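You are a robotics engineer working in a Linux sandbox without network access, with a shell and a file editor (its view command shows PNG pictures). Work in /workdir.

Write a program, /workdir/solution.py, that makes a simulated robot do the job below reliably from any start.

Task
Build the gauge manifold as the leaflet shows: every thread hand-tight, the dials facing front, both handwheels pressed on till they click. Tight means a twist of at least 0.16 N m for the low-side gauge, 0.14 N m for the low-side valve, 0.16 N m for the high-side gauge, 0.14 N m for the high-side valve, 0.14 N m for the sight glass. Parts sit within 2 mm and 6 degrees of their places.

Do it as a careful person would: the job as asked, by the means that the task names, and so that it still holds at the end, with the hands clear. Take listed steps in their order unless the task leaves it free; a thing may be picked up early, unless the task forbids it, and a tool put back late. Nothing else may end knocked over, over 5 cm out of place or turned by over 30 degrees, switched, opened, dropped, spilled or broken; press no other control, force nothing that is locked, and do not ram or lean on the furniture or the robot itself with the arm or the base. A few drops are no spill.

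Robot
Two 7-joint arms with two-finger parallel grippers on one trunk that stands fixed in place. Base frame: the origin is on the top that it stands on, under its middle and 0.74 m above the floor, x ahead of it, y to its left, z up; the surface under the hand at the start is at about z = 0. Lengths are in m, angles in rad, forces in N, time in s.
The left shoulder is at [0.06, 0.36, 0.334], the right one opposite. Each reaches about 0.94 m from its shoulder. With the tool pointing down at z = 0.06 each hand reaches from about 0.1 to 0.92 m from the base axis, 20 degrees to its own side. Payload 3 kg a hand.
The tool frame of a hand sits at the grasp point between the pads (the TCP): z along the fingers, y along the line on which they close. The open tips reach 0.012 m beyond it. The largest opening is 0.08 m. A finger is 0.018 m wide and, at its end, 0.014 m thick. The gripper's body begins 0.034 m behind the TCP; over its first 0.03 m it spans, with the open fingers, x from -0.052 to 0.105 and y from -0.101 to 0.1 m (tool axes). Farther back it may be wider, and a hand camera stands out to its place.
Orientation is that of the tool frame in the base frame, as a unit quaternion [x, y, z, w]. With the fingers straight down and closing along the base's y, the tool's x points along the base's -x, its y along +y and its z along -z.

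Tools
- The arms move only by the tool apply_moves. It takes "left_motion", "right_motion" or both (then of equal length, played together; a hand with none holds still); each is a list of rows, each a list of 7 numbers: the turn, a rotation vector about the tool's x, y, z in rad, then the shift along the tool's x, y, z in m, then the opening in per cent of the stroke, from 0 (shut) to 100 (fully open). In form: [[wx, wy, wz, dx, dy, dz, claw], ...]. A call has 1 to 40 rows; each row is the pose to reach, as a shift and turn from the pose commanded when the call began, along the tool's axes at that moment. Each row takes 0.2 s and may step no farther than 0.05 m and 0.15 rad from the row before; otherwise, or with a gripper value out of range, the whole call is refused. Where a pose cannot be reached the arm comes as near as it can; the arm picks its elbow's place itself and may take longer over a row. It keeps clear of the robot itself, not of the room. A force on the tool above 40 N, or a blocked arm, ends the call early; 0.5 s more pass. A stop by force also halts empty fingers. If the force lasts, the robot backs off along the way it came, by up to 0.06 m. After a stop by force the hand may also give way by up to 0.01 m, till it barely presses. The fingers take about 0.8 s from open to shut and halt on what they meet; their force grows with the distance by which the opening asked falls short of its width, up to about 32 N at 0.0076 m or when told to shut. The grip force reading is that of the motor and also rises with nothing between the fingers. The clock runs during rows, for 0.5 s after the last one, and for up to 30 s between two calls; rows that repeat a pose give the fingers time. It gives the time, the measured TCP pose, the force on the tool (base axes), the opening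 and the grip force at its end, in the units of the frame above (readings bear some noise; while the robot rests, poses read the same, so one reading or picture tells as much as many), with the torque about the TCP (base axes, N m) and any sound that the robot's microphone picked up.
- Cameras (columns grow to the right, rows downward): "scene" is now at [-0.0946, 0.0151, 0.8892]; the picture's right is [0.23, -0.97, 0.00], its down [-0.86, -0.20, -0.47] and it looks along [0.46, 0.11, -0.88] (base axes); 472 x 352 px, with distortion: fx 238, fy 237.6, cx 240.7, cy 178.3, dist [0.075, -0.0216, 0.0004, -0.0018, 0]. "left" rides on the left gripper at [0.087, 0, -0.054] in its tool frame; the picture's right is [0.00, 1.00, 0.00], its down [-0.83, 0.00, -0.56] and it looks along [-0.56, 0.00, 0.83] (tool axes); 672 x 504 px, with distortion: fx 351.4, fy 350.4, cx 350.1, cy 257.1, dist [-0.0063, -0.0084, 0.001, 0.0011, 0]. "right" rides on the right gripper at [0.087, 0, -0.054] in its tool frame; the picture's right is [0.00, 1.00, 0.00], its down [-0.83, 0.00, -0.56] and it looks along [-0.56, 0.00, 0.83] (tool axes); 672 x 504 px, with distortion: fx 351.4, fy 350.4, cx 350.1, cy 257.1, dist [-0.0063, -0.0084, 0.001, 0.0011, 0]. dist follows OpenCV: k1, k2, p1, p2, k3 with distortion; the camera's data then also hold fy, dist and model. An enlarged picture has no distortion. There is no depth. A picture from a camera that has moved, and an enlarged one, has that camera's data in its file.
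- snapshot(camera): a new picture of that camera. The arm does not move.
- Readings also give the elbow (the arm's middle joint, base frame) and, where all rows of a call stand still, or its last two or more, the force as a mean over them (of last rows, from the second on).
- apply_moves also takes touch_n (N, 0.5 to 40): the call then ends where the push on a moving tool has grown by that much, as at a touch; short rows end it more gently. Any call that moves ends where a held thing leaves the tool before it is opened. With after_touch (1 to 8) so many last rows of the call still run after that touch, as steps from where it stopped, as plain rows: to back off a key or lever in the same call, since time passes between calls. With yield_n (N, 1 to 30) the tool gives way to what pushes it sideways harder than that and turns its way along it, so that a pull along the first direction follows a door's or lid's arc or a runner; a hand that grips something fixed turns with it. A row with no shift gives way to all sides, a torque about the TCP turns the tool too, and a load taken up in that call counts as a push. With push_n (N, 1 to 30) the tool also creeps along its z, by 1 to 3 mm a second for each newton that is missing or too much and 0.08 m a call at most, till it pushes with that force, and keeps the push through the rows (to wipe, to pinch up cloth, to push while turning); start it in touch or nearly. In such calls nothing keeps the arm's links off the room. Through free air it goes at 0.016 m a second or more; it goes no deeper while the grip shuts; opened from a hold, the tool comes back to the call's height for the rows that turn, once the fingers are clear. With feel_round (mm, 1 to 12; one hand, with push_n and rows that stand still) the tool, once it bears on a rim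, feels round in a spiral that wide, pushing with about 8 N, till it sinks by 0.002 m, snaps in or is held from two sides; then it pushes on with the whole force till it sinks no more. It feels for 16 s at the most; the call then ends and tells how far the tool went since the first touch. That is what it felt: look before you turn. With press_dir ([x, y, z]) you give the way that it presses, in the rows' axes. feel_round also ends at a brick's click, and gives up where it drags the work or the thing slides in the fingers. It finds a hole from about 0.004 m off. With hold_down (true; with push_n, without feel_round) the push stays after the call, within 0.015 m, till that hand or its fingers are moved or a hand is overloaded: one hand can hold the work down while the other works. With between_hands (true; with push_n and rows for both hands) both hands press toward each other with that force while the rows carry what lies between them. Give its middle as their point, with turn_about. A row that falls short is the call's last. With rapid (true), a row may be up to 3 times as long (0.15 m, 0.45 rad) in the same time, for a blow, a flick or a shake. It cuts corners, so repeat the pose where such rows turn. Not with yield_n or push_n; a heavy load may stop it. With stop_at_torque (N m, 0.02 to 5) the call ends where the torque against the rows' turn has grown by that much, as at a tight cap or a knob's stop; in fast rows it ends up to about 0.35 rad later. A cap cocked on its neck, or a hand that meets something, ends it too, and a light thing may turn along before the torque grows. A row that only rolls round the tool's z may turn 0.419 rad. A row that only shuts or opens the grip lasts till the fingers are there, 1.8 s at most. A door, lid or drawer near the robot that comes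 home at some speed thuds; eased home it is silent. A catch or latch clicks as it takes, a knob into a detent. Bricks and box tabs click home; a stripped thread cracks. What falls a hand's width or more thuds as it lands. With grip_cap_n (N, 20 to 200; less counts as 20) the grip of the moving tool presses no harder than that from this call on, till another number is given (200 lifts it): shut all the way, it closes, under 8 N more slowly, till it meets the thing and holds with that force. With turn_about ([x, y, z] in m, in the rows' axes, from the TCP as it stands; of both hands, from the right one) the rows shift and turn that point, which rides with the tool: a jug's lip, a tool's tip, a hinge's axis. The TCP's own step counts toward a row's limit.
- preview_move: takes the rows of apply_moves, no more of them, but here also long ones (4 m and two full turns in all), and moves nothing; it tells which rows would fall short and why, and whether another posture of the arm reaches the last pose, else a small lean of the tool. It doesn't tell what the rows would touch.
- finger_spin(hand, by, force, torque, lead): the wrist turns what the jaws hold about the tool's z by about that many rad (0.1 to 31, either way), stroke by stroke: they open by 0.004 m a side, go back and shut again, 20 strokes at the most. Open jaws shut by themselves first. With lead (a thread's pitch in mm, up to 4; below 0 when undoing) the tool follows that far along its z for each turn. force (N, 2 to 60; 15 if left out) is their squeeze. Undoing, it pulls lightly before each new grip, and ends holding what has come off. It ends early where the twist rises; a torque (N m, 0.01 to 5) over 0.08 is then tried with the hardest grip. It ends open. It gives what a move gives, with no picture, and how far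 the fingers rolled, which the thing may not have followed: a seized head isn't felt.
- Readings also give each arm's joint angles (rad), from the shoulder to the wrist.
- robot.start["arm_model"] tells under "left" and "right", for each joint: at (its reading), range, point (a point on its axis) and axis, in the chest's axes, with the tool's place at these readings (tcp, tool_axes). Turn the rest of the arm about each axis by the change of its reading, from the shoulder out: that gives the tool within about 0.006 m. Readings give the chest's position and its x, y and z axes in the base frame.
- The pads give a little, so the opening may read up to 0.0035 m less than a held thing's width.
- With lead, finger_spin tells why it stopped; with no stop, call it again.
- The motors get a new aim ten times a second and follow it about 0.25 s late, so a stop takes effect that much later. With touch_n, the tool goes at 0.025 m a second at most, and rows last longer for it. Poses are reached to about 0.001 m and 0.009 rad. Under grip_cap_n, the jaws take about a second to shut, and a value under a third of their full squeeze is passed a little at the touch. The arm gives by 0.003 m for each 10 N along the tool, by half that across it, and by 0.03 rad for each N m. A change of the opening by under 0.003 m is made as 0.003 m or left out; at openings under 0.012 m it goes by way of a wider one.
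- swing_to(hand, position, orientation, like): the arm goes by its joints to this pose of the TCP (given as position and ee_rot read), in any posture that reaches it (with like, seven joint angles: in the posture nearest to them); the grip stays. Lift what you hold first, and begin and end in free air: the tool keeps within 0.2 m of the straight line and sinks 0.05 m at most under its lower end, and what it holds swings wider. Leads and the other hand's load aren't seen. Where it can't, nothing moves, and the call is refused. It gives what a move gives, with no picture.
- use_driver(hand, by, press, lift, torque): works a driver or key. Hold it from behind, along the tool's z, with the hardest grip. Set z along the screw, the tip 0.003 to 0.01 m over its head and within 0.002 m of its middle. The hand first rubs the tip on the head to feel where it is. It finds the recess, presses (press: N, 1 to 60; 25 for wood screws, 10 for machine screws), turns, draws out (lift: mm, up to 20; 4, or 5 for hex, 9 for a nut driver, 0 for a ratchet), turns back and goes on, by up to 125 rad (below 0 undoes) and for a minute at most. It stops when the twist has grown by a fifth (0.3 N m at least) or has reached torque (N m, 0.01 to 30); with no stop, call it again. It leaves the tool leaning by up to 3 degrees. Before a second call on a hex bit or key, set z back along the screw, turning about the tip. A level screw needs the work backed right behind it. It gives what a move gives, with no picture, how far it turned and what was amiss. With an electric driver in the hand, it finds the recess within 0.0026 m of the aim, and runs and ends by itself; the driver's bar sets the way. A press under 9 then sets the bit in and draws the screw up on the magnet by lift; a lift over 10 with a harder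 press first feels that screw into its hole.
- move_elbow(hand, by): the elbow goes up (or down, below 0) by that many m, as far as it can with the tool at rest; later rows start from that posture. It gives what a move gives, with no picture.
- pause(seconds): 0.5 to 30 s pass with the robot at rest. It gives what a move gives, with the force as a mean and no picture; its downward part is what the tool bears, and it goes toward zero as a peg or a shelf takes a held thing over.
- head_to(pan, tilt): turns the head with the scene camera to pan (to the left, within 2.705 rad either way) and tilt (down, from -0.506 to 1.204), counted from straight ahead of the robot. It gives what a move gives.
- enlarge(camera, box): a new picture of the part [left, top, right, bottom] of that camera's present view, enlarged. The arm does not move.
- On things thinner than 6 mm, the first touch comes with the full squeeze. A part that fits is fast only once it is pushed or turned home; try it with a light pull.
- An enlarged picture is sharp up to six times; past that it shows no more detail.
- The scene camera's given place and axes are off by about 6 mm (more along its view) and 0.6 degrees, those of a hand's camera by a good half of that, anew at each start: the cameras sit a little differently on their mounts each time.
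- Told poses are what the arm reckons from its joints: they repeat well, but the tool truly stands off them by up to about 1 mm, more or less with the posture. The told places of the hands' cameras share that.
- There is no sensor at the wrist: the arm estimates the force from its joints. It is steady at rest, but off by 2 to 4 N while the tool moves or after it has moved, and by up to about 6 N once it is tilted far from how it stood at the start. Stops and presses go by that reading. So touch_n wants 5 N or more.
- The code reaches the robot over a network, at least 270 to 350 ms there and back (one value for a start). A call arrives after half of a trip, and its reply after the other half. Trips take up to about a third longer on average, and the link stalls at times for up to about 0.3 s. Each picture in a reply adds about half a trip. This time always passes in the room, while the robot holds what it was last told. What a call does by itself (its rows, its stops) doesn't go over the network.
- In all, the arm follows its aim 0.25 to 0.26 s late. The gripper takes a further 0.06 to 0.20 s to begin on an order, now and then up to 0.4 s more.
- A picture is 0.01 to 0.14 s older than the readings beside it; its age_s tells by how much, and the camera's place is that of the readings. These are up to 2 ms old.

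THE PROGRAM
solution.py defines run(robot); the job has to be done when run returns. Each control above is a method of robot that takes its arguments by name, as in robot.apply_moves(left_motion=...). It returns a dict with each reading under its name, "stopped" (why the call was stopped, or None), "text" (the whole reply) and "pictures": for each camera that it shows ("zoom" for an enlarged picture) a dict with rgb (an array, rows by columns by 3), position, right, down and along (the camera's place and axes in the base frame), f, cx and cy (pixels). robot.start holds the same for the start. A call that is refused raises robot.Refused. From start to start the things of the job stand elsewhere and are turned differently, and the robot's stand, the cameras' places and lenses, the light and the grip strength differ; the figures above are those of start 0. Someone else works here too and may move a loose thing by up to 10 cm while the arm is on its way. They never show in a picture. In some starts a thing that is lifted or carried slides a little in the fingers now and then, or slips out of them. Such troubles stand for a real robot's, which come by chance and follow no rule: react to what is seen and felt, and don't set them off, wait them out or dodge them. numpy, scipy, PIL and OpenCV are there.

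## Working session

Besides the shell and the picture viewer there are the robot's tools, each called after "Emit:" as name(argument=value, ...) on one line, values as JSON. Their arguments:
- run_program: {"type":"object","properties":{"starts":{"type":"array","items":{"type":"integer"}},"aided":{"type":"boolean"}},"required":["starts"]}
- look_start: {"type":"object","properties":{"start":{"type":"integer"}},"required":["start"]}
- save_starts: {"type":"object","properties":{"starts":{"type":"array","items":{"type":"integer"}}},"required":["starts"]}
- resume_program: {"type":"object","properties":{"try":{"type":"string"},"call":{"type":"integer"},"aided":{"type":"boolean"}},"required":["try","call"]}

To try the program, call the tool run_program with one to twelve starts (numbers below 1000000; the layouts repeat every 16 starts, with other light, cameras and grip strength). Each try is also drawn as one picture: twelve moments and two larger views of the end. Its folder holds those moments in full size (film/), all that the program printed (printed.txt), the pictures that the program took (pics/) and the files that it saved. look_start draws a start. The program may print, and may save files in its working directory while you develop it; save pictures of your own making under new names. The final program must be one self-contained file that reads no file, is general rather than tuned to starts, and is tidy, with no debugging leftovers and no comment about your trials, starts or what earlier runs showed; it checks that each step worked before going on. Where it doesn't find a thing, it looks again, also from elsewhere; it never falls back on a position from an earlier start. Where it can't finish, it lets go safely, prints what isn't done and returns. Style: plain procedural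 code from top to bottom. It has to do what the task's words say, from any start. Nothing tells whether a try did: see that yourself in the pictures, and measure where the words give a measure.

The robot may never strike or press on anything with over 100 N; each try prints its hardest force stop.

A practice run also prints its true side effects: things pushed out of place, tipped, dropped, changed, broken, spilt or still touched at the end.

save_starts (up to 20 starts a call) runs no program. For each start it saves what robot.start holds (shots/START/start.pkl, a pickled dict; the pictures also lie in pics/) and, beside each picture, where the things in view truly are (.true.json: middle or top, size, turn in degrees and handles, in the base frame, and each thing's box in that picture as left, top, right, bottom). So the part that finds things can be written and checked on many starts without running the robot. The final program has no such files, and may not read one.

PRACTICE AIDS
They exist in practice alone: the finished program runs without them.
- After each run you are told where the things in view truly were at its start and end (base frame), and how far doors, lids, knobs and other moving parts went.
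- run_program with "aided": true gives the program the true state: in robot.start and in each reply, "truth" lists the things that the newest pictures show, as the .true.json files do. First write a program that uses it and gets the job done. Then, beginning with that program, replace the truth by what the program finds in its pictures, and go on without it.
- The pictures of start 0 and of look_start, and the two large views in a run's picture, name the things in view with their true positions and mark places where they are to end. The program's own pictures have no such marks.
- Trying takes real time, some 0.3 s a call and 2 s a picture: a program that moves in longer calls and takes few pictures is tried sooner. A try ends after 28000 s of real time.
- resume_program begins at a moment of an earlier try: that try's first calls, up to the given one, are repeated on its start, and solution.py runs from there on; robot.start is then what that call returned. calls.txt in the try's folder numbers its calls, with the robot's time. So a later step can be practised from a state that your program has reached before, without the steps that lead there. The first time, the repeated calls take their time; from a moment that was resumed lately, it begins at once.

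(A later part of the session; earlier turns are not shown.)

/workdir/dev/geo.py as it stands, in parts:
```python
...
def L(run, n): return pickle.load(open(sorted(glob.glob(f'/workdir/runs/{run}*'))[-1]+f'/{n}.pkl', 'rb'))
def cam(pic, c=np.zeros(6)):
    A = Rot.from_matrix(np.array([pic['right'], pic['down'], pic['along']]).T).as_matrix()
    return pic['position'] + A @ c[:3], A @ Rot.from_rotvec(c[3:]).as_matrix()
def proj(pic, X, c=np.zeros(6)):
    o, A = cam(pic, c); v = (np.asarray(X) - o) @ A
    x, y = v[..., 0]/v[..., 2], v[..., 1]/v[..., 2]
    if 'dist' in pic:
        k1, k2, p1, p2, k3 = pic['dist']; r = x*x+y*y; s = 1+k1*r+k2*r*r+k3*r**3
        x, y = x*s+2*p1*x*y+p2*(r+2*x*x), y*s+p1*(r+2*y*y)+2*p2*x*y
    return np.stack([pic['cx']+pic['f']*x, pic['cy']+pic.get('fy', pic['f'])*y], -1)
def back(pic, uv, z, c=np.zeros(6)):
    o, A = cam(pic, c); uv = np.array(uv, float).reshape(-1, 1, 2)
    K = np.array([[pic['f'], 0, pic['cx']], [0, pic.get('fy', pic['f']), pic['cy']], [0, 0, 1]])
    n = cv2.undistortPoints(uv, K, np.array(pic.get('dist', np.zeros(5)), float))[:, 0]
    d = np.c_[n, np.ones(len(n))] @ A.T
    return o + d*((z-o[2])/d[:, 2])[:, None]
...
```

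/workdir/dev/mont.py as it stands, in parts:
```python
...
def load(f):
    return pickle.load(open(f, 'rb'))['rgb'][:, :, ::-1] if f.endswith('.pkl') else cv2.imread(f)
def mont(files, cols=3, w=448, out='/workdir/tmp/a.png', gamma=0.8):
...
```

```bash
cd /workdir; cat dev/geo.py; cat dev/fit2.py; cat dev/mont.py; cat dev/pr.sh; ls runs/018_start0 runs/018_start0/pics | head -80
```

```text
import numpy as np, cv2, pickle, glob
from scipy.spatial.transform import Rotation as Rot
from scipy.optimize import least_squares
from scipy.ndimage import map_coordinates, gaussian_filter
np.set_printoptions(precision=4, suppress=True, linewidth=150)
def L(run, n): return pickle.load(open(sorted(glob.glob(f'/workdir/runs/{run}*'))[-1]+f'/{n}.pkl', 'rb'))
def cam(pic, c=np.zeros(6)):
    A = Rot.from_matrix(np.array([pic['right'], pic['down'], pic['along']]).T).as_matrix()
    return pic['position'] + A @ c[:3], A @ Rot.from_rotvec(c[3:]).as_matrix()
def proj(pic, X, c=np.zeros(6)):
    o, A = cam(pic, c); v = (np.asarray(X) - o) @ A
    x, y = v[..., 0]/v[..., 2], v[..., 1]/v[..., 2]
    if 'dist' in pic:
        k1, k2, p1, p2, k3 = pic['dist']; r = x*x+y*y; s = 1+k1*r+k2*r*r+k3*r**3
        x, y = x*s+2*p1*x*y+p2*(r+2*x*x), y*s+p1*(r+2*y*y)+2*p2*x*y
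    return np.stack([pic['cx']+pic['f']*x, pic['cy']+pic.get('fy', pic['f'])*y], -1)
def back(pic, uv, z, c=np.zeros(6)):
    o, A = cam(pic, c); uv = np.array(uv, float).reshape(-1, 1, 2)
    K = np.array([[pic['f'], 0, pic['cx']], [0, pic.get('fy', pic['f']), pic['cy']], [0, 0, 1]])
    n = cv2.undistortPoints(uv, K, np.array(pic.get('dist', np.zeros(5)), float))[:, 0]
    d = np.c_[n, np.ones(len(n))] @ A.T
    return o + d*((z-o[2])/d[:, 2])[:, None]
def circ(c, r, n=24):
    a = np.arange(n)*2*np.pi/n
    return np.array(c)+r*np.c_[np.cos(a), np.sin(a), 0*a], np.c_[-np.sin(a), np.cos(a), 0*a]
def line(a, b, n=12):
    a, b = np.array(a, float), np.array(b, float)
    return a+np.linspace(.1, .9, n)[:, None]*(b-a), np.tile((b-a)/np.linalg.norm(b-a), (n, 1))
def rect(x0, x1, y0, y1, z, n=12):
    c = [(x0, y0, z), (x1, y0, z), (x1, y1, z), (x0, y1, z)]
    return [line(c[i], c[(i+1) % 4], n) for i in range(4)]
def edges(pic, P, T, c, rng):
    if 'sm' not in pic: pic['sm'] = np.sqrt(gaussian_filter(pic['rgb'].astype(float), (0.7, 0.7, 0))+5)
    u = proj(pic, P, c); t = proj(pic, P+1e-4*T, c)-u; t /= np.linalg.norm(t, axis=1)[:, None]; n = np.c_[t[:, 1], -t[:, 0]]
    s = np.arange(-rng-.5, rng+.51, 0.25); q = u[:, None]+s[None, :, None]*n[:, None]
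    v = np.stack([map_coordinates(pic['sm'][..., k], [q[..., 1], q[..., 0]], order=1, mode='nearest') for k in range(3)], -1)
    g = np.linalg.norm(v[:, 4:]-v[:, :-4], axis=2); s = s[2:-2]
    i = (g*np.exp(-(s/rng)**2/2)).argmax(1); gm = g[np.arange(len(g)), i]
    w = np.maximum(g-0.7*gm[:, None], 0)*(np.abs(s-s[i][:, None]) < 1.6); d = (w*s).sum(1)/(w.sum(1)+1e-9)
    H, W = pic['rgb'].shape[:2]
    ok = (u[:, 0] > 5) & (u[:, 0] < W-5) & (u[:, 1] > 5) & (u[:, 1] < H-5) & (gm > 0.3)
    return u+d[:, None]*n, n, ok
from geo import *
from mont import mont
pics = [L('005', n) for n in ['man1', 'man2', 'man3', 'man4', 'man5', 'manr0', 'manr1', 'manr2', 'manr3']]
names = 'cx cy H hw hl a b r0 r1 r2 Hr ry rx0 rx1 rw g1 g2 g3 rg rv rs ly'.split()
x0 = [.2536, .12, .0425, .016, .136, .051, .116, .008, .005, .006, .013, .192, -.098, .098, .017, .052, -.02, -.08, .005, .0065, .008, .193]
def model(x):
    d = dict(zip(names, x)); globals().update(d)
    m = rect(cx-hw, cx+hw, cy-hl, cy+hl, H)
    m += [circ((cx, cy+y, H), r) for y, r in ((0, r0), (a, r1), (-a, r1), (b, r2), (-b, r2))]
    for y in (cy-ry, cy+ly):
        m += rect(cx+rx0, cx+rx1, y-rw, y+rw, Hr, 6)
        m += [circ((cx+g1, y, Hr), rg), circ((cx+g2, y, Hr), rv)]
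    m += [circ((cx+g3, cy-ry, Hr), rs)]
    return np.vstack([p for p, t in m]), np.vstack([t for p, t in m])
x = np.r_[x0, np.zeros(12)]; N = len(x0)
def cc(x, p): return x[N:N+6] if p['hand'] == 'left' else x[N+6:]
for rng in (9, 7, 5, 4, 3, 2, 2, 2):
    P, T = model(x[:N]); E = [edges(p, P, T, cc(x, p), rng) for p in pics]
    def res(x):
        P, T = model(x[:N])
        return np.concatenate([((proj(p, P, cc(x, p))-e[0])*e[1]).sum(1)[e[2]] for p, e in zip(pics, E)]+[(x[[11,21]]-.195)*1e6, x[N:]/np.tile([.003]*3+[.006]*3, 2)])
    s = least_squares(res, x, loss='cauchy', f_scale=rng/4, x_scale=1e-3); x = s.x
    print(rng, np.median(abs(s.fun)))
print({n: round(float(v)*1000, 2) for n, v in zip(names, x)}); print(x[N:].reshape(2, 6)*1000)
np.save('cal0.npy', x[N:].reshape(2, 6))
ims = []
for p in pics[2:8:3]+pics[1:2]+pics[8:]:
    im = cv2.resize(p['rgb'][:, :, ::-1], None, fx=2, fy=2, interpolation=cv2.INTER_CUBIC)
    for u in proj(p, model(x[:N])[0], cc(x, p)): cv2.circle(im, tuple(np.round((u*2+.5)*8).astype(int).tolist()), 12, (0, 255, 0), -1, cv2.LINE_AA, 3)
    ims.append(im)
mont(ims, 2, 750)
import sys, pickle, cv2, numpy as np, glob, os
def load(f):
    return pickle.load(open(f, 'rb'))['rgb'][:, :, ::-1] if f.endswith('.pkl') else cv2.imread(f)
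def mont(files, cols=3, w=448, out='/workdir/tmp/a.png', gamma=0.8):
    ims = []
    for f in files:
        im = load(f) if isinstance(f, str) else f
        s = min(w/im.shape[1], w*0.75/im.shape[0])
        im = cv2.resize(im, None, fx=s, fy=s, interpolation=cv2.INTER_AREA if s < 1 else cv2.INTER_CUBIC)
        im = (255*(im/255.)**gamma).astype(np.uint8)
        c = np.zeros((int(w*0.75)+1, w+1, 3), np.uint8); c[:im.shape[0], :im.shape[1]] = im
        if isinstance(f, str): cv2.putText(c, os.path.basename(f)[:-4], (4, 14), 0, 0.45, (0, 255, 255), 1)
        ims.append(c)
    while len(ims) % cols: ims.append(np.zeros_like(ims[0]))
    cv2.imwrite(out, np.vstack([np.hstack(ims[i:i+cols]) for i in range(0, len(ims), cols)]))
if __name__ == '__main__':
    d, cols, w = sys.argv[1], int(sys.argv[2]), int(sys.argv[3])
    d = sorted(glob.glob(f'/workdir/runs/{d}*'))[-1]
    fs = [f for p in sys.argv[4:] for f in sorted(glob.glob(f'{d}/{p}' + ('' if p.endswith('.png') else '.pkl')))]
    mont(fs, cols, w)
#!/bin/bash
d=$(ls -d /workdir/runs/${1}* | tail -1); cat $d/printed.txt | grep -v '^go.*force on' | sed 's/ T \[[^]]*\]//; s/stopped in row [^:]*://; s/; the commanded[^|]*//; s/TRUTH [a-z -]*/TRUTH /; s/ {}//; s/stops so far: [0-9]*, the hardest at [0-9]* N//' | cut -c1-260
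runs/018_start0:
calls.txt
env0.pkl
env1.pkl
env2.pkl
env3.pkl
env4.pkl
envl0.pkl
envl1.pkl
envl2.pkl
envl3.pkl
envl4.pkl
envl5.pkl
film
film.png
hand0.pkl
hand1.pkl
hand2.pkl
hand3.pkl
pics
printed.txt
sc0.pkl
sc1.pkl
sc2.pkl
sc3.pkl
solution.py

runs/018_start0/pics:
000_left.json
000_left.png
000_right.json
000_right.png
000_scene.json
000_scene.png
008_right.json
008_right.png
011_right.json
011_right.png
015_right.json
015_right.png
019_right.json
019_right.png
022_right.json
022_right.png
027_left.json
027_left.png
031_left.json
031_left.png
034_left.json
034_left.png
039_left.json
039_left.png
043_left.json
043_left.png
046_left.json
046_left.png
049_zoom.json
049_zoom.png
050_zoom.json
050_zoom.png
051_zoom.json
051_zoom.png
052_zoom.json
052_zoom.png
057_zoom.json
057_zoom.png
059_zoom.json
059_zoom.png
062_zoom.json
062_zoom.png
063_zoom.json
063_zoom.png
```

```bash
cd /workdir; python dev/mont.py 018 3 600 env0 env1 env2 env3 env4 envl0 envl1 envl2 envl3; cp tmp/a.png tmp/b.png; python dev/mont.py 018 3 600 envl4 envl5 sc0 sc1 sc2 sc3; cat shots/0/pics/*scene.true.json | head -c 3500
```

```text
{"time_s": 0.0, "things": [{"name": "sight glass", "centre": [0.256, -0.191, 0.011], "size": [0.028, 0.028, 0.022], "yaw": -19.0, "tilt": 0, "foot_top_z": [0.0, 0.022], "box": [309, 218, 317, 226]}, {"name": "low-side valve", "centre": [0.349, 0.123, 0.011], "size": [0.022, 0.025, 0.042], "yaw": -58.0, "tilt": 90, "foot_top_z": [0.0, 0.022], "box": [234, 181, 244, 188]}, {"name": "high-side valve", "centre": [0.106, 0.148, 0.011], "size": [0.022, 0.025, 0.042], "yaw": -44.0, "tilt": 90, "foot_top_z": [0.0, 0.022], "box": [210, 236, 222, 245]}, {"name": "low-side handwheel", "centre": [0.129, 0.219, 0.008], "size": [0.038, 0.038, 0.016], "yaw": -48.0, "tilt": 0, "foot_top_z":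 [0.0, 0.016], "box": [194, 224, 206, 236]}, {"name": "high-side handwheel", "centre": [0.145, 0.016, 0.008], "size": [0.038, 0.038, 0.016], "yaw": 65.0, "tilt": 0, "foot_top_z": [0.0, 0.016], "box": [249, 233, 259, 244]}, {"name": "low-side gauge", "centre": [0.388, 0.4, 0.013], "size": [0.063, 0.026, 0.092], "yaw": 67.0, "tilt": 90, "foot_top_z": [0.0, 0.026], "box": [171, 154, 188, 171]}, {"name": "high-side gauge", "centre": [0.323, -0.028, 0.013], "size": [0.063, 0.026, 0.092], "yaw": -110.0, "tilt": 90, "foot_top_z": [0.0, 0.026], "box": [264, 189, 280, 208]}, {"name": "leaflet", "centre": [0.518, 0.118, 0.133], "size": [0.42, 0.193, 0.265], "yaw": -88.0, "tilt": 0, "foot_top_z": [0.0, 0.265], "box": [197, 91, 310, 180]}, {"name": "blue coupling", "centre": [0.252, -0.312, 0.008], "size": [0.016, 0.016, 0.049], "yaw": -173.0, "tilt": 90, "foot_top_z": [0.0, 0.016], "box": [338, 229, 353, 235]}, {"name": "green coupling", "centre": [0.207, -0.227, 0.008], "size": [0.016, 0.016, 0.049], "yaw": -173.0, "tilt": 90, "foot_top_z": [0.0, 0.016], "box": [314, 235, 329, 241]}, {"name": "hose chart", "centre": [0.539, -0.5, 0.133], "size": [0.42, 0.193, 0.265], "yaw": -90.0, "tilt": 0, "foot_top_z": [0.0, 0.265], "box": [340, 121, 486, 210]}]}
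```

View /workdir/tmp/b.png

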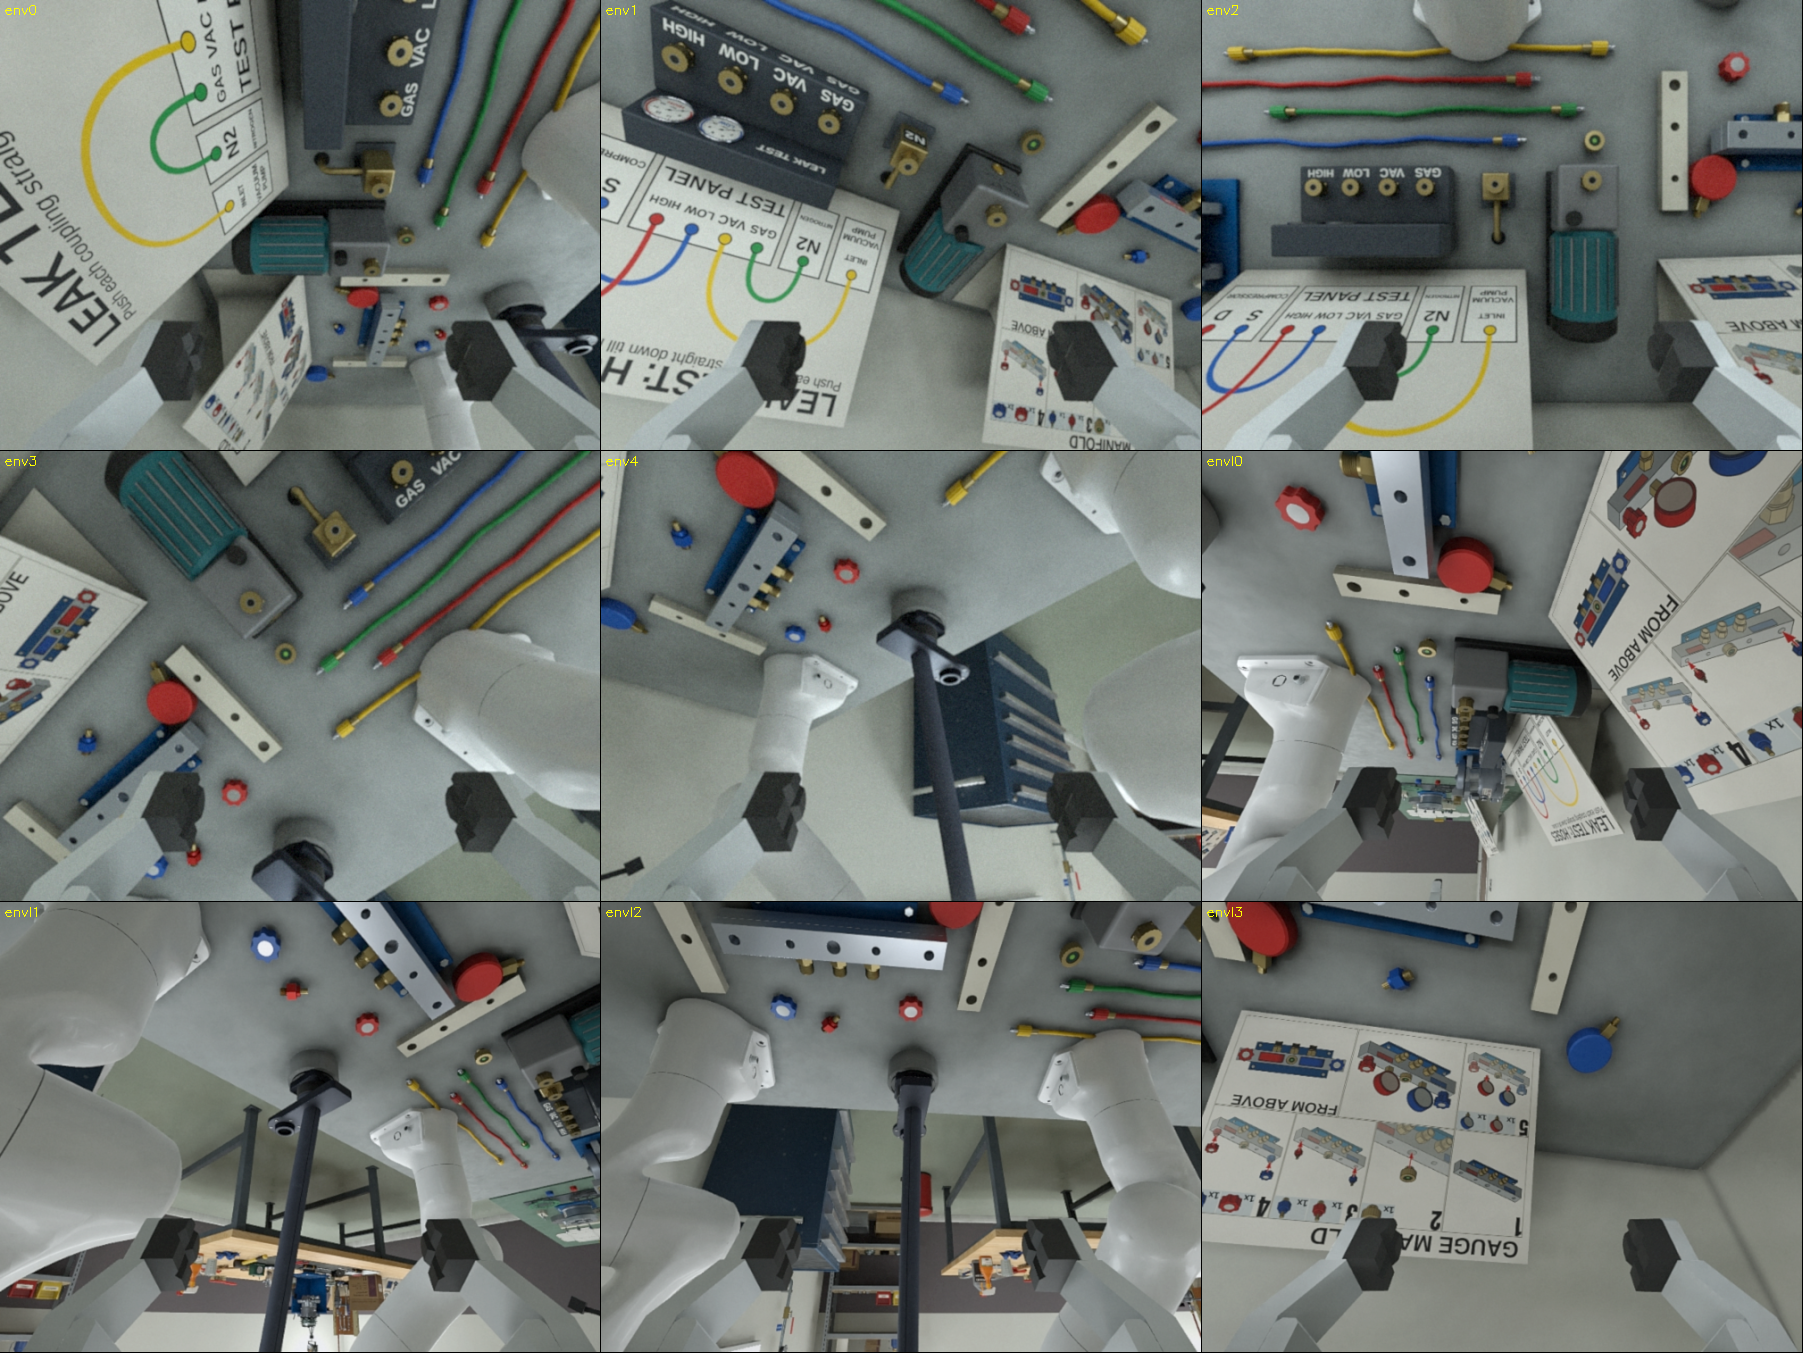

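View /workdir/tmp/a.png

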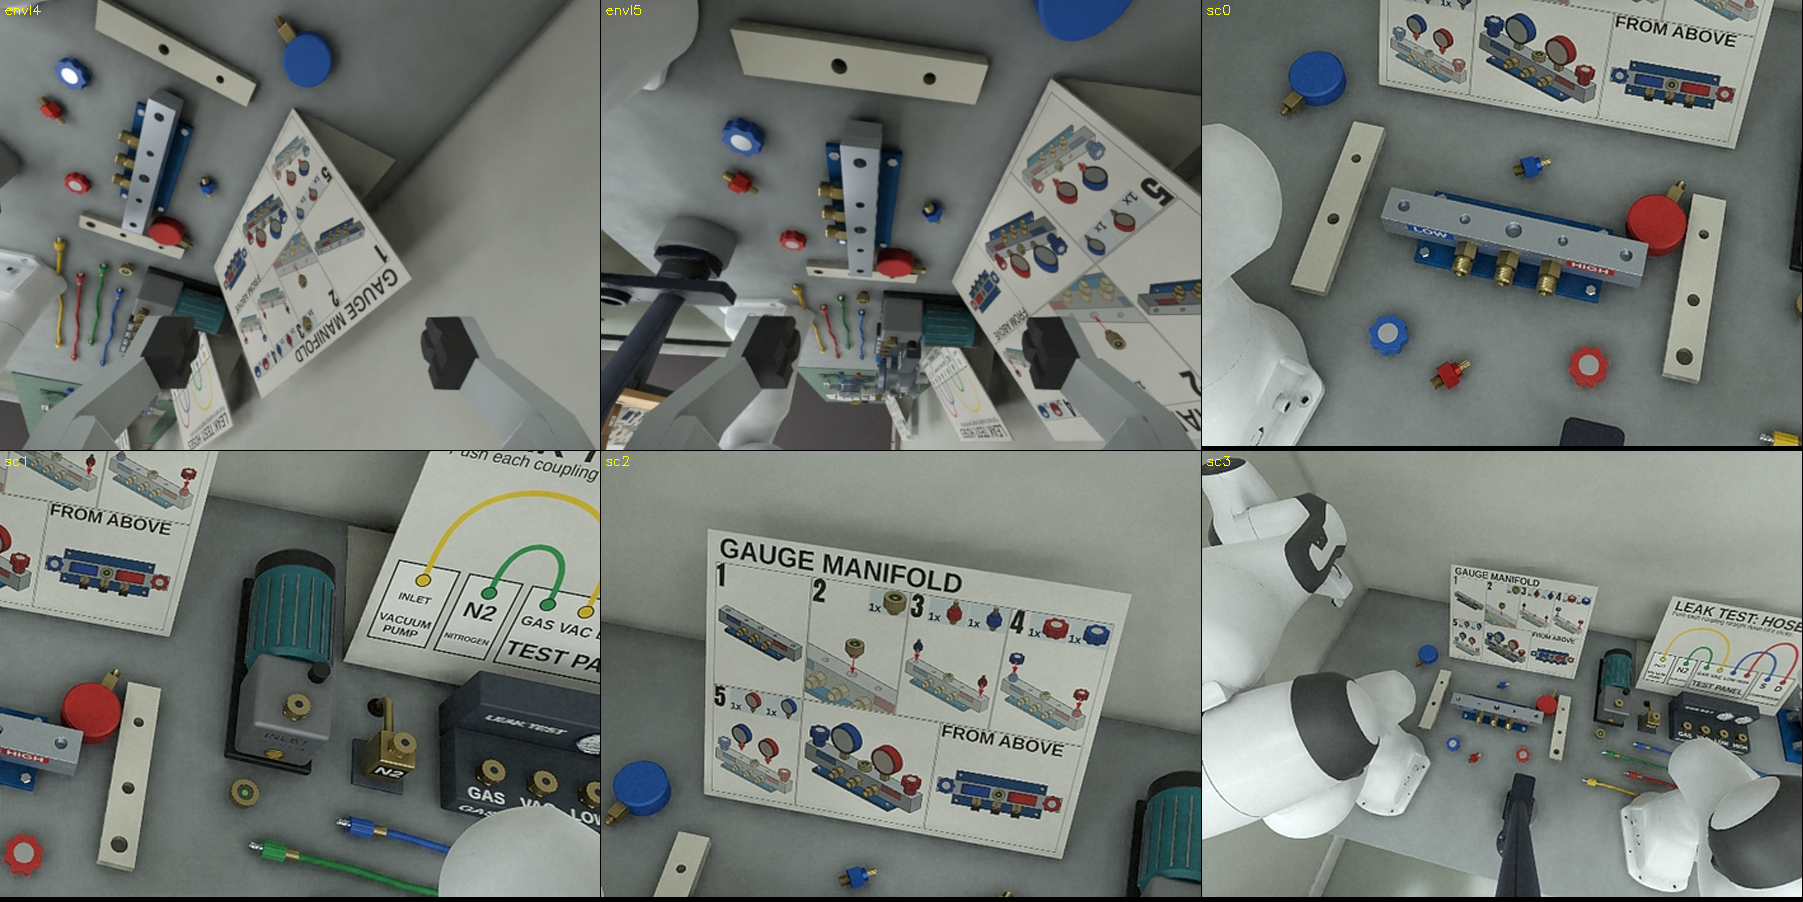

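```bash
cd /workdir/dev; cat > tri.py <<'E'
from geo import *
cal=np.load('cal0.npy')
def C(p): return cal[0] if p['hand']=='left' else cal[1] if p['hand']=='right' else np.zeros(6)
cells={n:(601*(i%3),451*(i//3)) for i,n in enumerate('env0 env1 env2 env3 env4 envl0 envl1 envl2 envl3'.split())}
cells.update({n:(601*(i%3),451*(i//3)) for i,n in enumerate('envl4 envl5 sc0 sc1 sc2 sc3'.split())})
P={n:L('018',n) for n in cells}
def ray(n,u,v):
    p=P[n]; s=p['rgb'].shape[1]/600
    uv=[(u-cells[n][0])*s,(v-cells[n][1])*s]
    o=cam(p,C(p))[0]; a=back(p,uv,o[2]-1,C(p))[0]-o
    if a@cam(p,C(p))[1][:,2]<0: a=-a
    return o,a/np.linalg.norm(a)
def tri(name,*obs):
    A=np.zeros((3,3));b=np.zeros(3);rs=[ray(*o) for o in obs]
    for o,d in rs: M=np.eye(3)-np.outer(d,d);A+=M;b+=M@o
    x=np.linalg.solve(A,b);print(name,x,'rel',x-[.255,.12,0],[round(np.linalg.norm(np.cross(x-o,d))*1000,1) for o,d in rs])
def gz(name,n,u,v,z=0):
    o,d=ray(n,u,v);x=o+d*(z-o[2])/d[2];print(name,x,'rel',x-[.255,.12,0])
if __name__=='__main__':
    tri('inlet',('env0',370,266),('env1',995,215),('env2',1592,180),('env3',251,602),('envl2',1148,938))
    tri('n2',('env0',381,184),('env1',905,165),('env2',1496,185),('env3',336,530))
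    tri('cap',('env0',344,258),('env1',961,233),('env2',1574,217),('env3',236,555))
    tri('leaf BL',('envl3',1540,1050),('envl4',294,110),('envl5',1054,80),('sc2',705,795))
    tri('leaf BR',('envl3',1241,1011),('envl4',215,267),('envl5',952,280),('sc2',1061,858),('env2',1659,260))
    tri('leaf TL',('envl3',1527,1262),('envl4',411,279),('sc2',708,529))
    tri('leaf TR',('envl4',262,398),('sc2',1131,595))
    gz('leaf back','envl4',396,160)
    gz('wall','envl3',1700,1168);gz('wall','envl3',1550,1152);gz('wall','envl3',1800,1085);gz('wall','env2',1600,403)
    gz('chart','env2',1527,270);gz('chart','env3',147,603)
    for u,v in((226,755),(310,768),(247,640)):gz('pumpbase','sc1',u,v,.01)
    for u,v in((1548,172),(1560,165),(1618,165),(1618,228),(1550,335),(1617,335)):gz('pump',"env2",u,v,.08)
    tri('brk1',('env3',333,872),('env4',943,643),('envl1',350,1090))
    tri('lens',('env4',952,677),('envl1',285,1129),('env0',582,348))
    gz('tableedge','env4',1000,625);gz('tableedge','envl2',800,1108);gz('tableedge','envl2',1000,1113)
    for n,u,v in(('envl1',208,957),('envl1',192,972),('envl2',773,1062),('envl2',770,1090),('envl2',758,1030),('sc0',1325,385),('sc0',1305,350)):gz('armbase',n,u,v,0.01)
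    for n,u,v in(('env2',1225,50),('env2',1613,47),('env2',1541,78),('env2',1585,110),('env2',1528,141),('env2',1265,113)):gz('hose',n,u,v,0.008)
    for n,u,v in(('sc0',1414,262),('sc0',1598,303),('sc0',1437,192)):gz('plate',n,u,v,0.005)
E
python tri.py
```

```text
inlet [ 0.3251 -0.2155  0.0982] rel [ 0.0701 -0.3355  0.0982] [np.float64(1.1), np.float64(0.8), np.float64(1.5), np.float64(0.7), np.float64(1.2)]
n2 [ 0.325  -0.3318  0.0661] rel [ 0.07   -0.4518  0.0661] [np.float64(3.0), np.float64(2.0), np.float64(2.6), np.float64(0.5)]
cap [ 0.3667 -0.2361  0.1   ] rel [ 0.1117 -0.3561  0.1   ] [np.float64(3.2), np.float64(0.9), np.float64(1.7), np.float64(2.1)]
leaf BL [0.415  0.324  0.0001] rel [0.16   0.204  0.0001] [np.float64(4.7), np.float64(5.0), np.float64(5.8), np.float64(14.0)]
leaf BR [ 0.4261 -0.0947  0.0025] rel [ 0.1711 -0.2147  0.0025] [np.float64(4.0), np.float64(6.1), np.float64(2.5), np.float64(15.6), np.float64(4.4)]
leaf TL [0.5598 0.3281 0.2627] rel [0.3048 0.2081 0.2627] [np.float64(2.9), np.float64(6.4), np.float64(9.1)]
leaf TR [ 0.5719 -0.0919  0.2577] rel [ 0.3169 -0.2119  0.2577] [np.float64(9.4), np.float64(9.4)]
leaf back [0.6102 0.3301 0.    ] rel [0.3552 0.2101 0.    ]
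wall [0.6356 0.7333 0.    ] rel [0.3806 0.6133 0.    ]
wall [0.6428 0.4013 0.    ] rel [0.3878 0.2813 0.    ]
wall [0.4044 0.772  0.    ] rel [0.1494 0.652  0.    ]
wall [ 0.6461 -0.1787  0.    ] rel [ 0.3911 -0.2987  0.    ]
chart [ 0.4449 -0.2879  0.    ] rel [ 0.1899 -0.4079  0.    ]
chart [ 0.4293 -0.0918  0.    ] rel [ 0.1743 -0.2118  0.    ]
pumpbase [ 0.2773 -0.1678  0.01  ] rel [ 0.0223 -0.2878  0.01  ]
pumpbase [ 0.2826 -0.254   0.01  ] rel [ 0.0276 -0.374   0.01  ]
pumpbase [ 0.4185 -0.1777  0.01  ] rel [ 0.1635 -0.2977  0.01  ]
pump [ 0.3118 -0.264   0.08  ] rel [ 0.0568 -0.384   0.08  ]
pump [ 0.3032 -0.2492  0.08  ] rel [ 0.0482 -0.3692  0.08  ]
pump [ 0.3035 -0.1776  0.08  ] rel [ 0.0485 -0.2976  0.08  ]
pump [ 0.3816 -0.1776  0.08  ] rel [ 0.1266 -0.2976  0.08  ]
pump [ 0.5149 -0.262   0.08  ] rel [ 0.2599 -0.382   0.08  ]
pump [ 0.5149 -0.1788  0.08  ] rel [ 0.2599 -0.2988  0.08  ]
brk1 [ 0.0165 -0.0532  0.0897] rel [-0.2385 -0.1732  0.0897] [np.float64(17.1), np.float64(28.3), np.float64(44.6)]
lens [-0.0841 -0.0019  0.1163] rel [-0.3391 -0.1219  0.1163] [np.float64(0.7), np.float64(4.3), np.float64(3.8)]
tableedge [-0.1533 -0.077   0.    ] rel [-0.4083 -0.197   0.    ]
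tableedge [-0.1721  0.261   0.    ] rel [-0.4271  0.141   0.    ]
tableedge [-0.1506 -0.2304  0.    ] rel [-0.4056 -0.3504  0.    ]
armbase [0.0606 0.2668 0.01  ] rel [-0.1944  0.1468  0.01  ]
armbase [0.0243 0.2721 0.01  ] rel [-0.2307  0.1521  0.01  ]
armbase [-0.0008  0.2736  0.01  ] rel [-0.2558  0.1536  0.01  ]
armbase [-0.092   0.3063  0.01  ] rel [-0.347   0.1863  0.01  ]
armbase [0.0791 0.276  0.01  ] rel [-0.1759  0.156   0.01  ]
armbase [0.0526 0.2653 0.01  ] rel [-0.2024  0.1453  0.01  ]
armbase [0.0808 0.2963 0.01  ] rel [-0.1742  0.1763  0.01  ]
hose [ 0.1103 -0.7429  0.008 ] rel [-0.1447 -0.8629  0.008 ]
hose [ 0.1163 -0.1615  0.008 ] rel [-0.1387 -0.2815  0.008 ]
hose [ 0.1613 -0.2669  0.008 ] rel [-0.0937 -0.3869  0.008 ]
hose [ 0.2087 -0.2027  0.008 ] rel [-0.0463 -0.3227  0.008 ]
hose [ 0.2538 -0.2862  0.008 ] rel [-0.0012 -0.4062  0.008 ]
hose [ 0.2079 -0.6788  0.008 ] rel [-0.0471 -0.7988  0.008 ]
plate [0.1959 0.2185 0.005 ] rel [-0.0591  0.0985  0.005 ]
plate [0.1957 0.0212 0.005 ] rel [-0.0593 -0.0988  0.005 ]
plate [0.2793 0.2174 0.005 ] rel [0.0243 0.0974 0.005 ]
```

```bash
cd /workdir/dev; cat > ov.py <<'E'
from tri import *
from mont import mont
import itertools, sys
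M=np.array([.255,.12,0])
B=[(-.018,.018,-.138,.138,.006,.046),(-.05,.035,-.098,.098,0,.006),(-.055,-.018,-.055,.055,.018,.038),
(-.1,.1,.177,.213,0,.016),(-.1,.1,-.213,-.177,0,.016),(.03,.25,-.385,-.29,0,.012),(.048,.265,-.382,-.295,0,.088),(.058,.122,-.368,-.324,0,.1),
(.04,.14,-.48,-.425,0,.068),(.045,.17,-.76,-.51,0,.06),(.125,.17,-.76,-.51,0,.15),
(-.15,-.126,-.87,-.277,0,.016),(-.105,-.081,-.9,-.386,0,.016),(-.06,-.036,-.81,-.322,0,.016),(-.015,.009,-.9,-.406,0,.016)]
def box(b,o): return np.array(list(itertools.product(b[0:2],b[2:4],b[4:6])))+o
def draw(im,p,V,s,col):
    o,A=cam(p,C(p))
    for i in range(8):
        for k in (1,2,4):
            if i&k==0:
                X=V[i]+np.linspace(0,1,30)[:,None]*(V[i|k]-V[i]); v=(X-o)@A
                X=X[(v[:,2]>0.02)&(np.abs(v[:,:2]).max(1)<1.1*v[:,2])]
                if len(X)>1: cv2.polylines(im,[np.round(((proj(p,X,C(p))+.5)*s-.5)*8).astype(np.int32)],False,col,1,cv2.LINE_AA,3)
if __name__=='__main__':
    ims=[]
    for n in 'env0 env1 envl0 envl1 envl2 env4'.split():
        p=P[n]; im=cv2.resize(p['rgb'][:,:,::-1],None,fx=1.5,fy=1.5,interpolation=cv2.INTER_CUBIC)
        for b in B: draw(im,p,box(b,M),1.5,(0,255,0))
        for b in [(-.04,.04,-.04,.04,0,.04),(-.1,.03,-.025,.025,.08,.1),(-.015,.015,-.015,.015,.1,.6),(-.095,.135,.265,.455,0,.14),(-.095,.135,-.455,-.265,0,.14)]: draw(im,p,box(b,0),1.5,(255,0,255))
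        ims.append(im)
    mont(ims,2,900)
E
python ov.py
```

```text
(no output)
```

View /workdir/tmp/a.png

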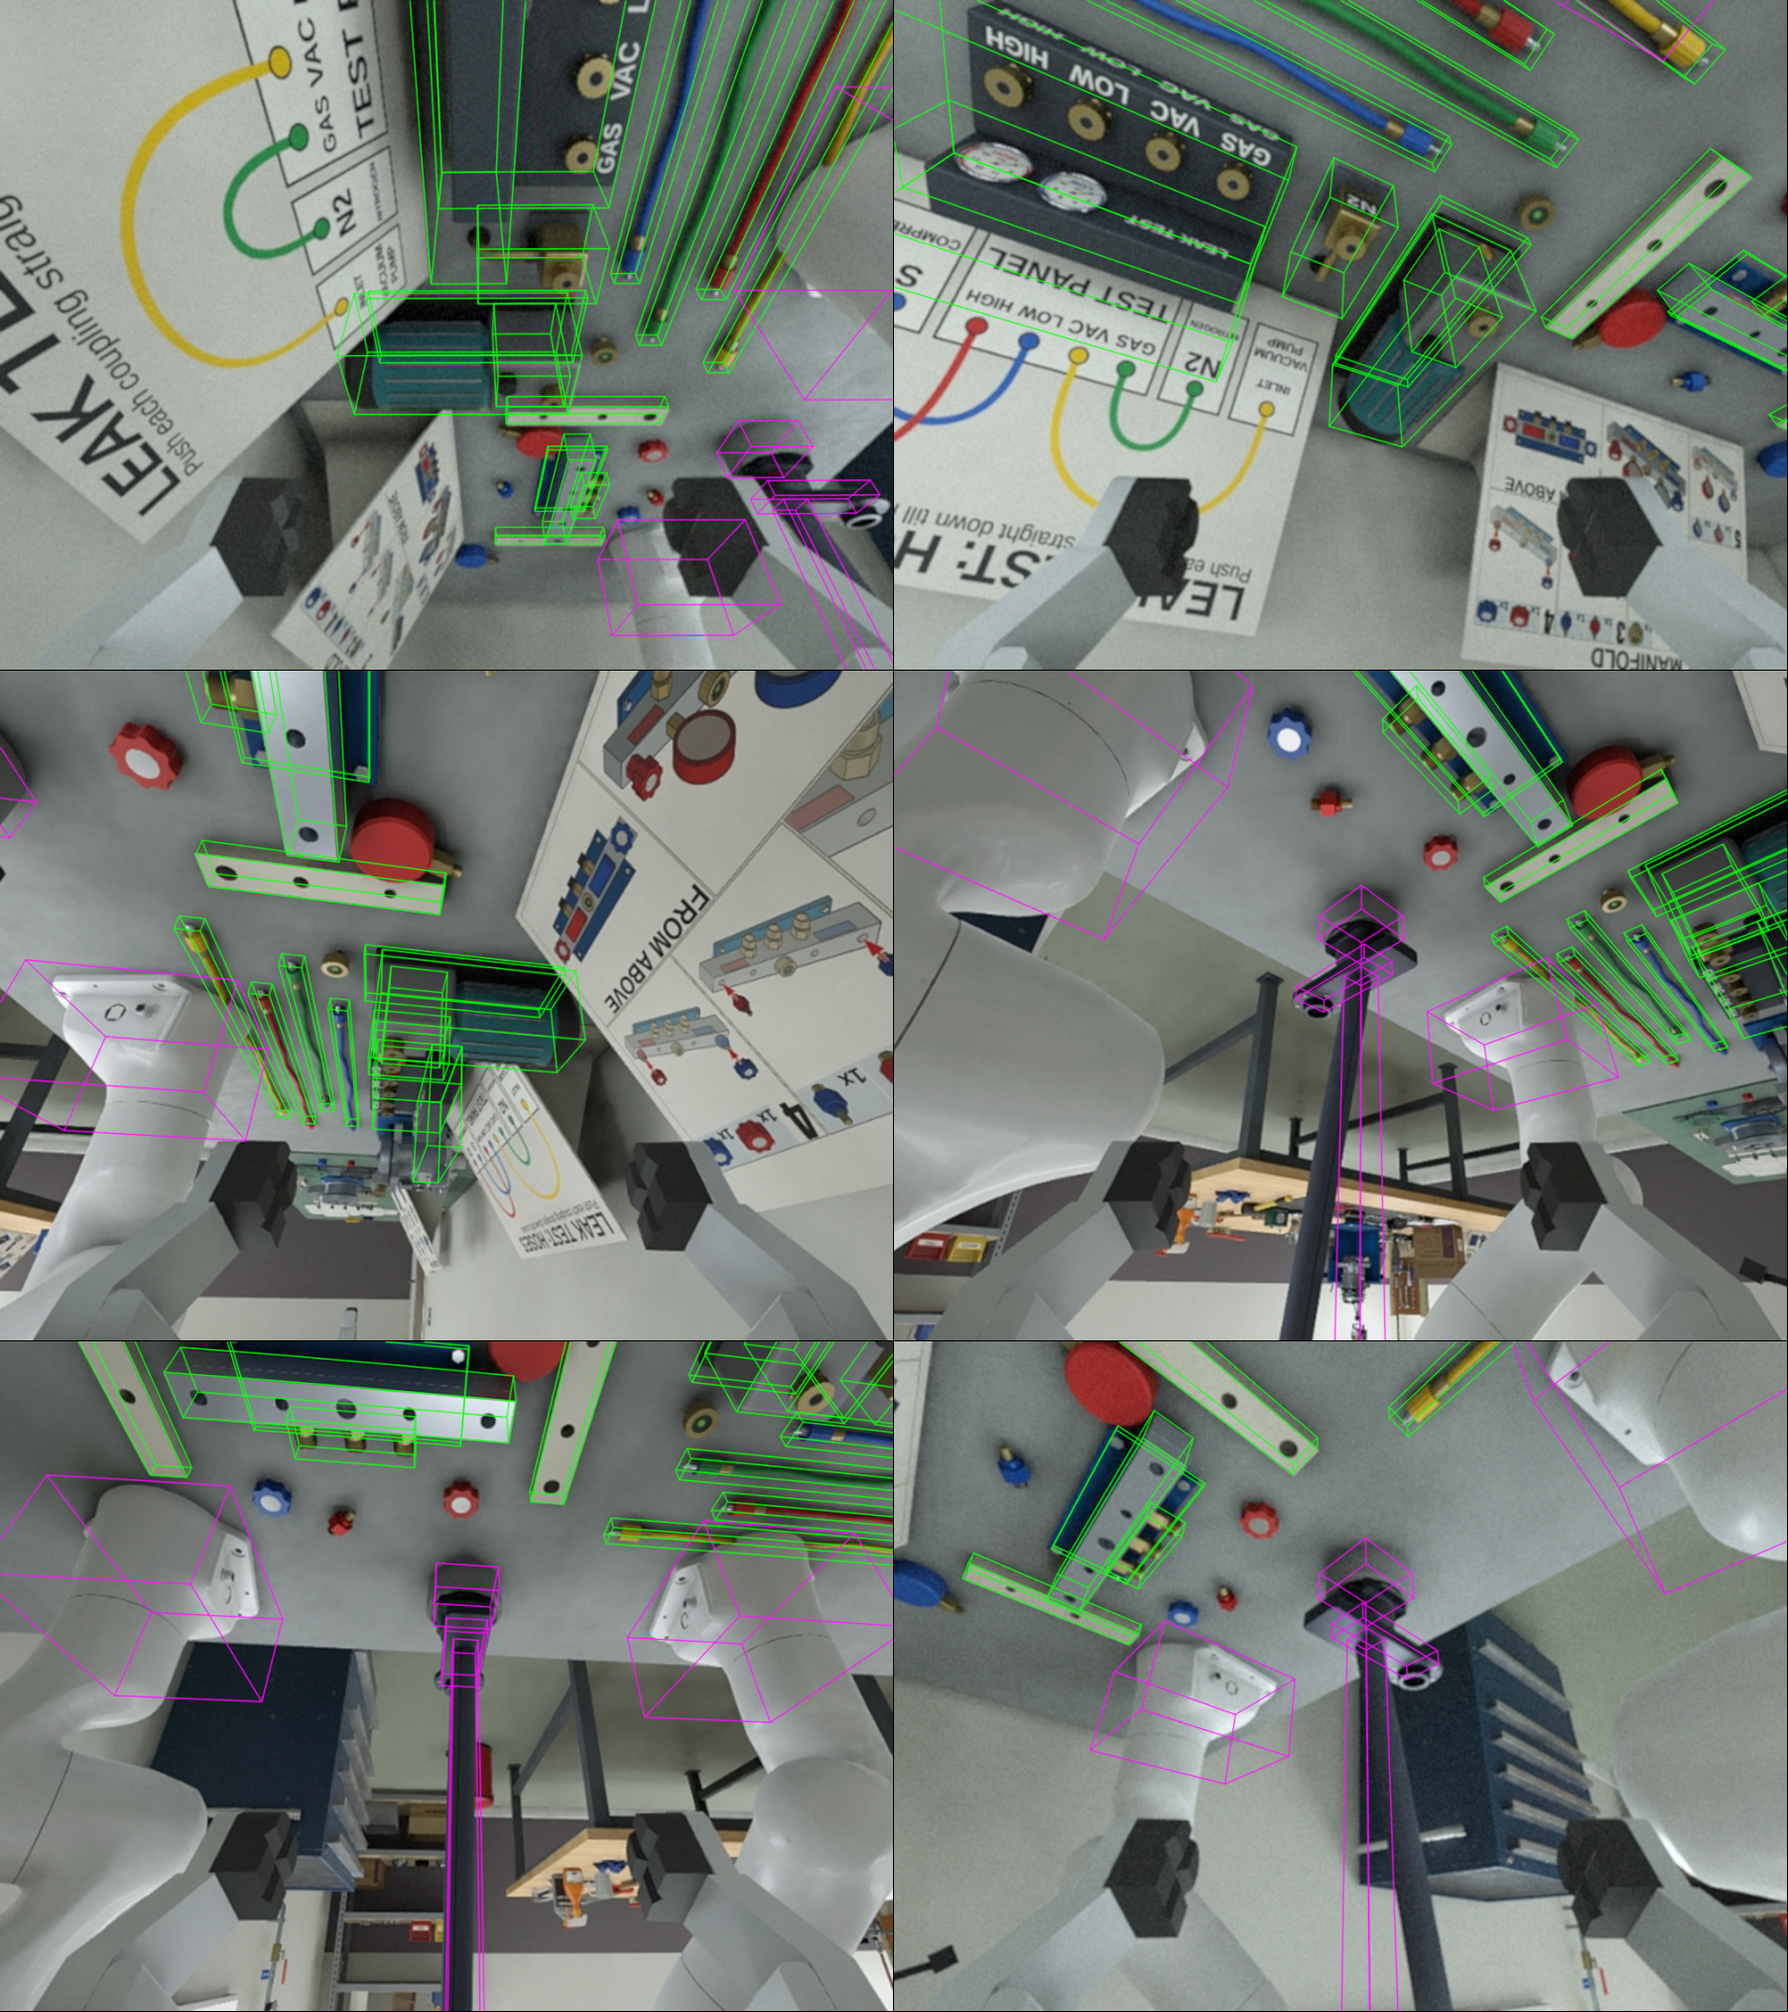

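```bash
cd /workdir/dev; cat > ov2.py <<'E'
from ov import *
ims=[]
for k,m in((0,(.255,.12)),(4,(.355,-.03)),(1,(.355,.07))):
    p=dict(pickle.load(open(f'../shots/{k}/start.pkl','rb'))['pictures']['scene']);p['hand']=None;p['position']=np.array(p['position'])
    im=cv2.resize(p['rgb'][:,:,::-1],None,fx=2,fy=2,interpolation=cv2.INTER_CUBIC)
    for b in B[3:10]+[(-.5,.39,-.9,.62,0,0)]: draw(im,p,box(b,np.r_[m,0]),2,(0,255,0))
    ims.append(im)
HB=[(-.02,.02,-.102,.102,-.1,-.034),(-.052,-.031,-.017,.017,-.092,-.055),(.07,.107,-.016,.016,-.082,-.044),(-.044,.044,-.044,.044,-.21,-.1)]
for n in ('hand0','hand1','hand2'):
    p=L('018',n);p['hand']='right';im=cv2.resize(p['rgb'][:,:,::-1],None,fx=1.4,fy=1.4,interpolation=cv2.INTER_CUBIC);t,R=p['left_pose'];w=p['left_w']/2
    for b in HB+[(-.009,.009,w,w+.014,-.008,.012),(-.011,.011,w,w+.026,-.034,-.018)]: draw(im,p,box(b,0)@R.T+t,1.4,(0,255,0))
    ims.append(im)
mont(ims,2,900)
E
python ov2.py
```

```text
(no output)
```

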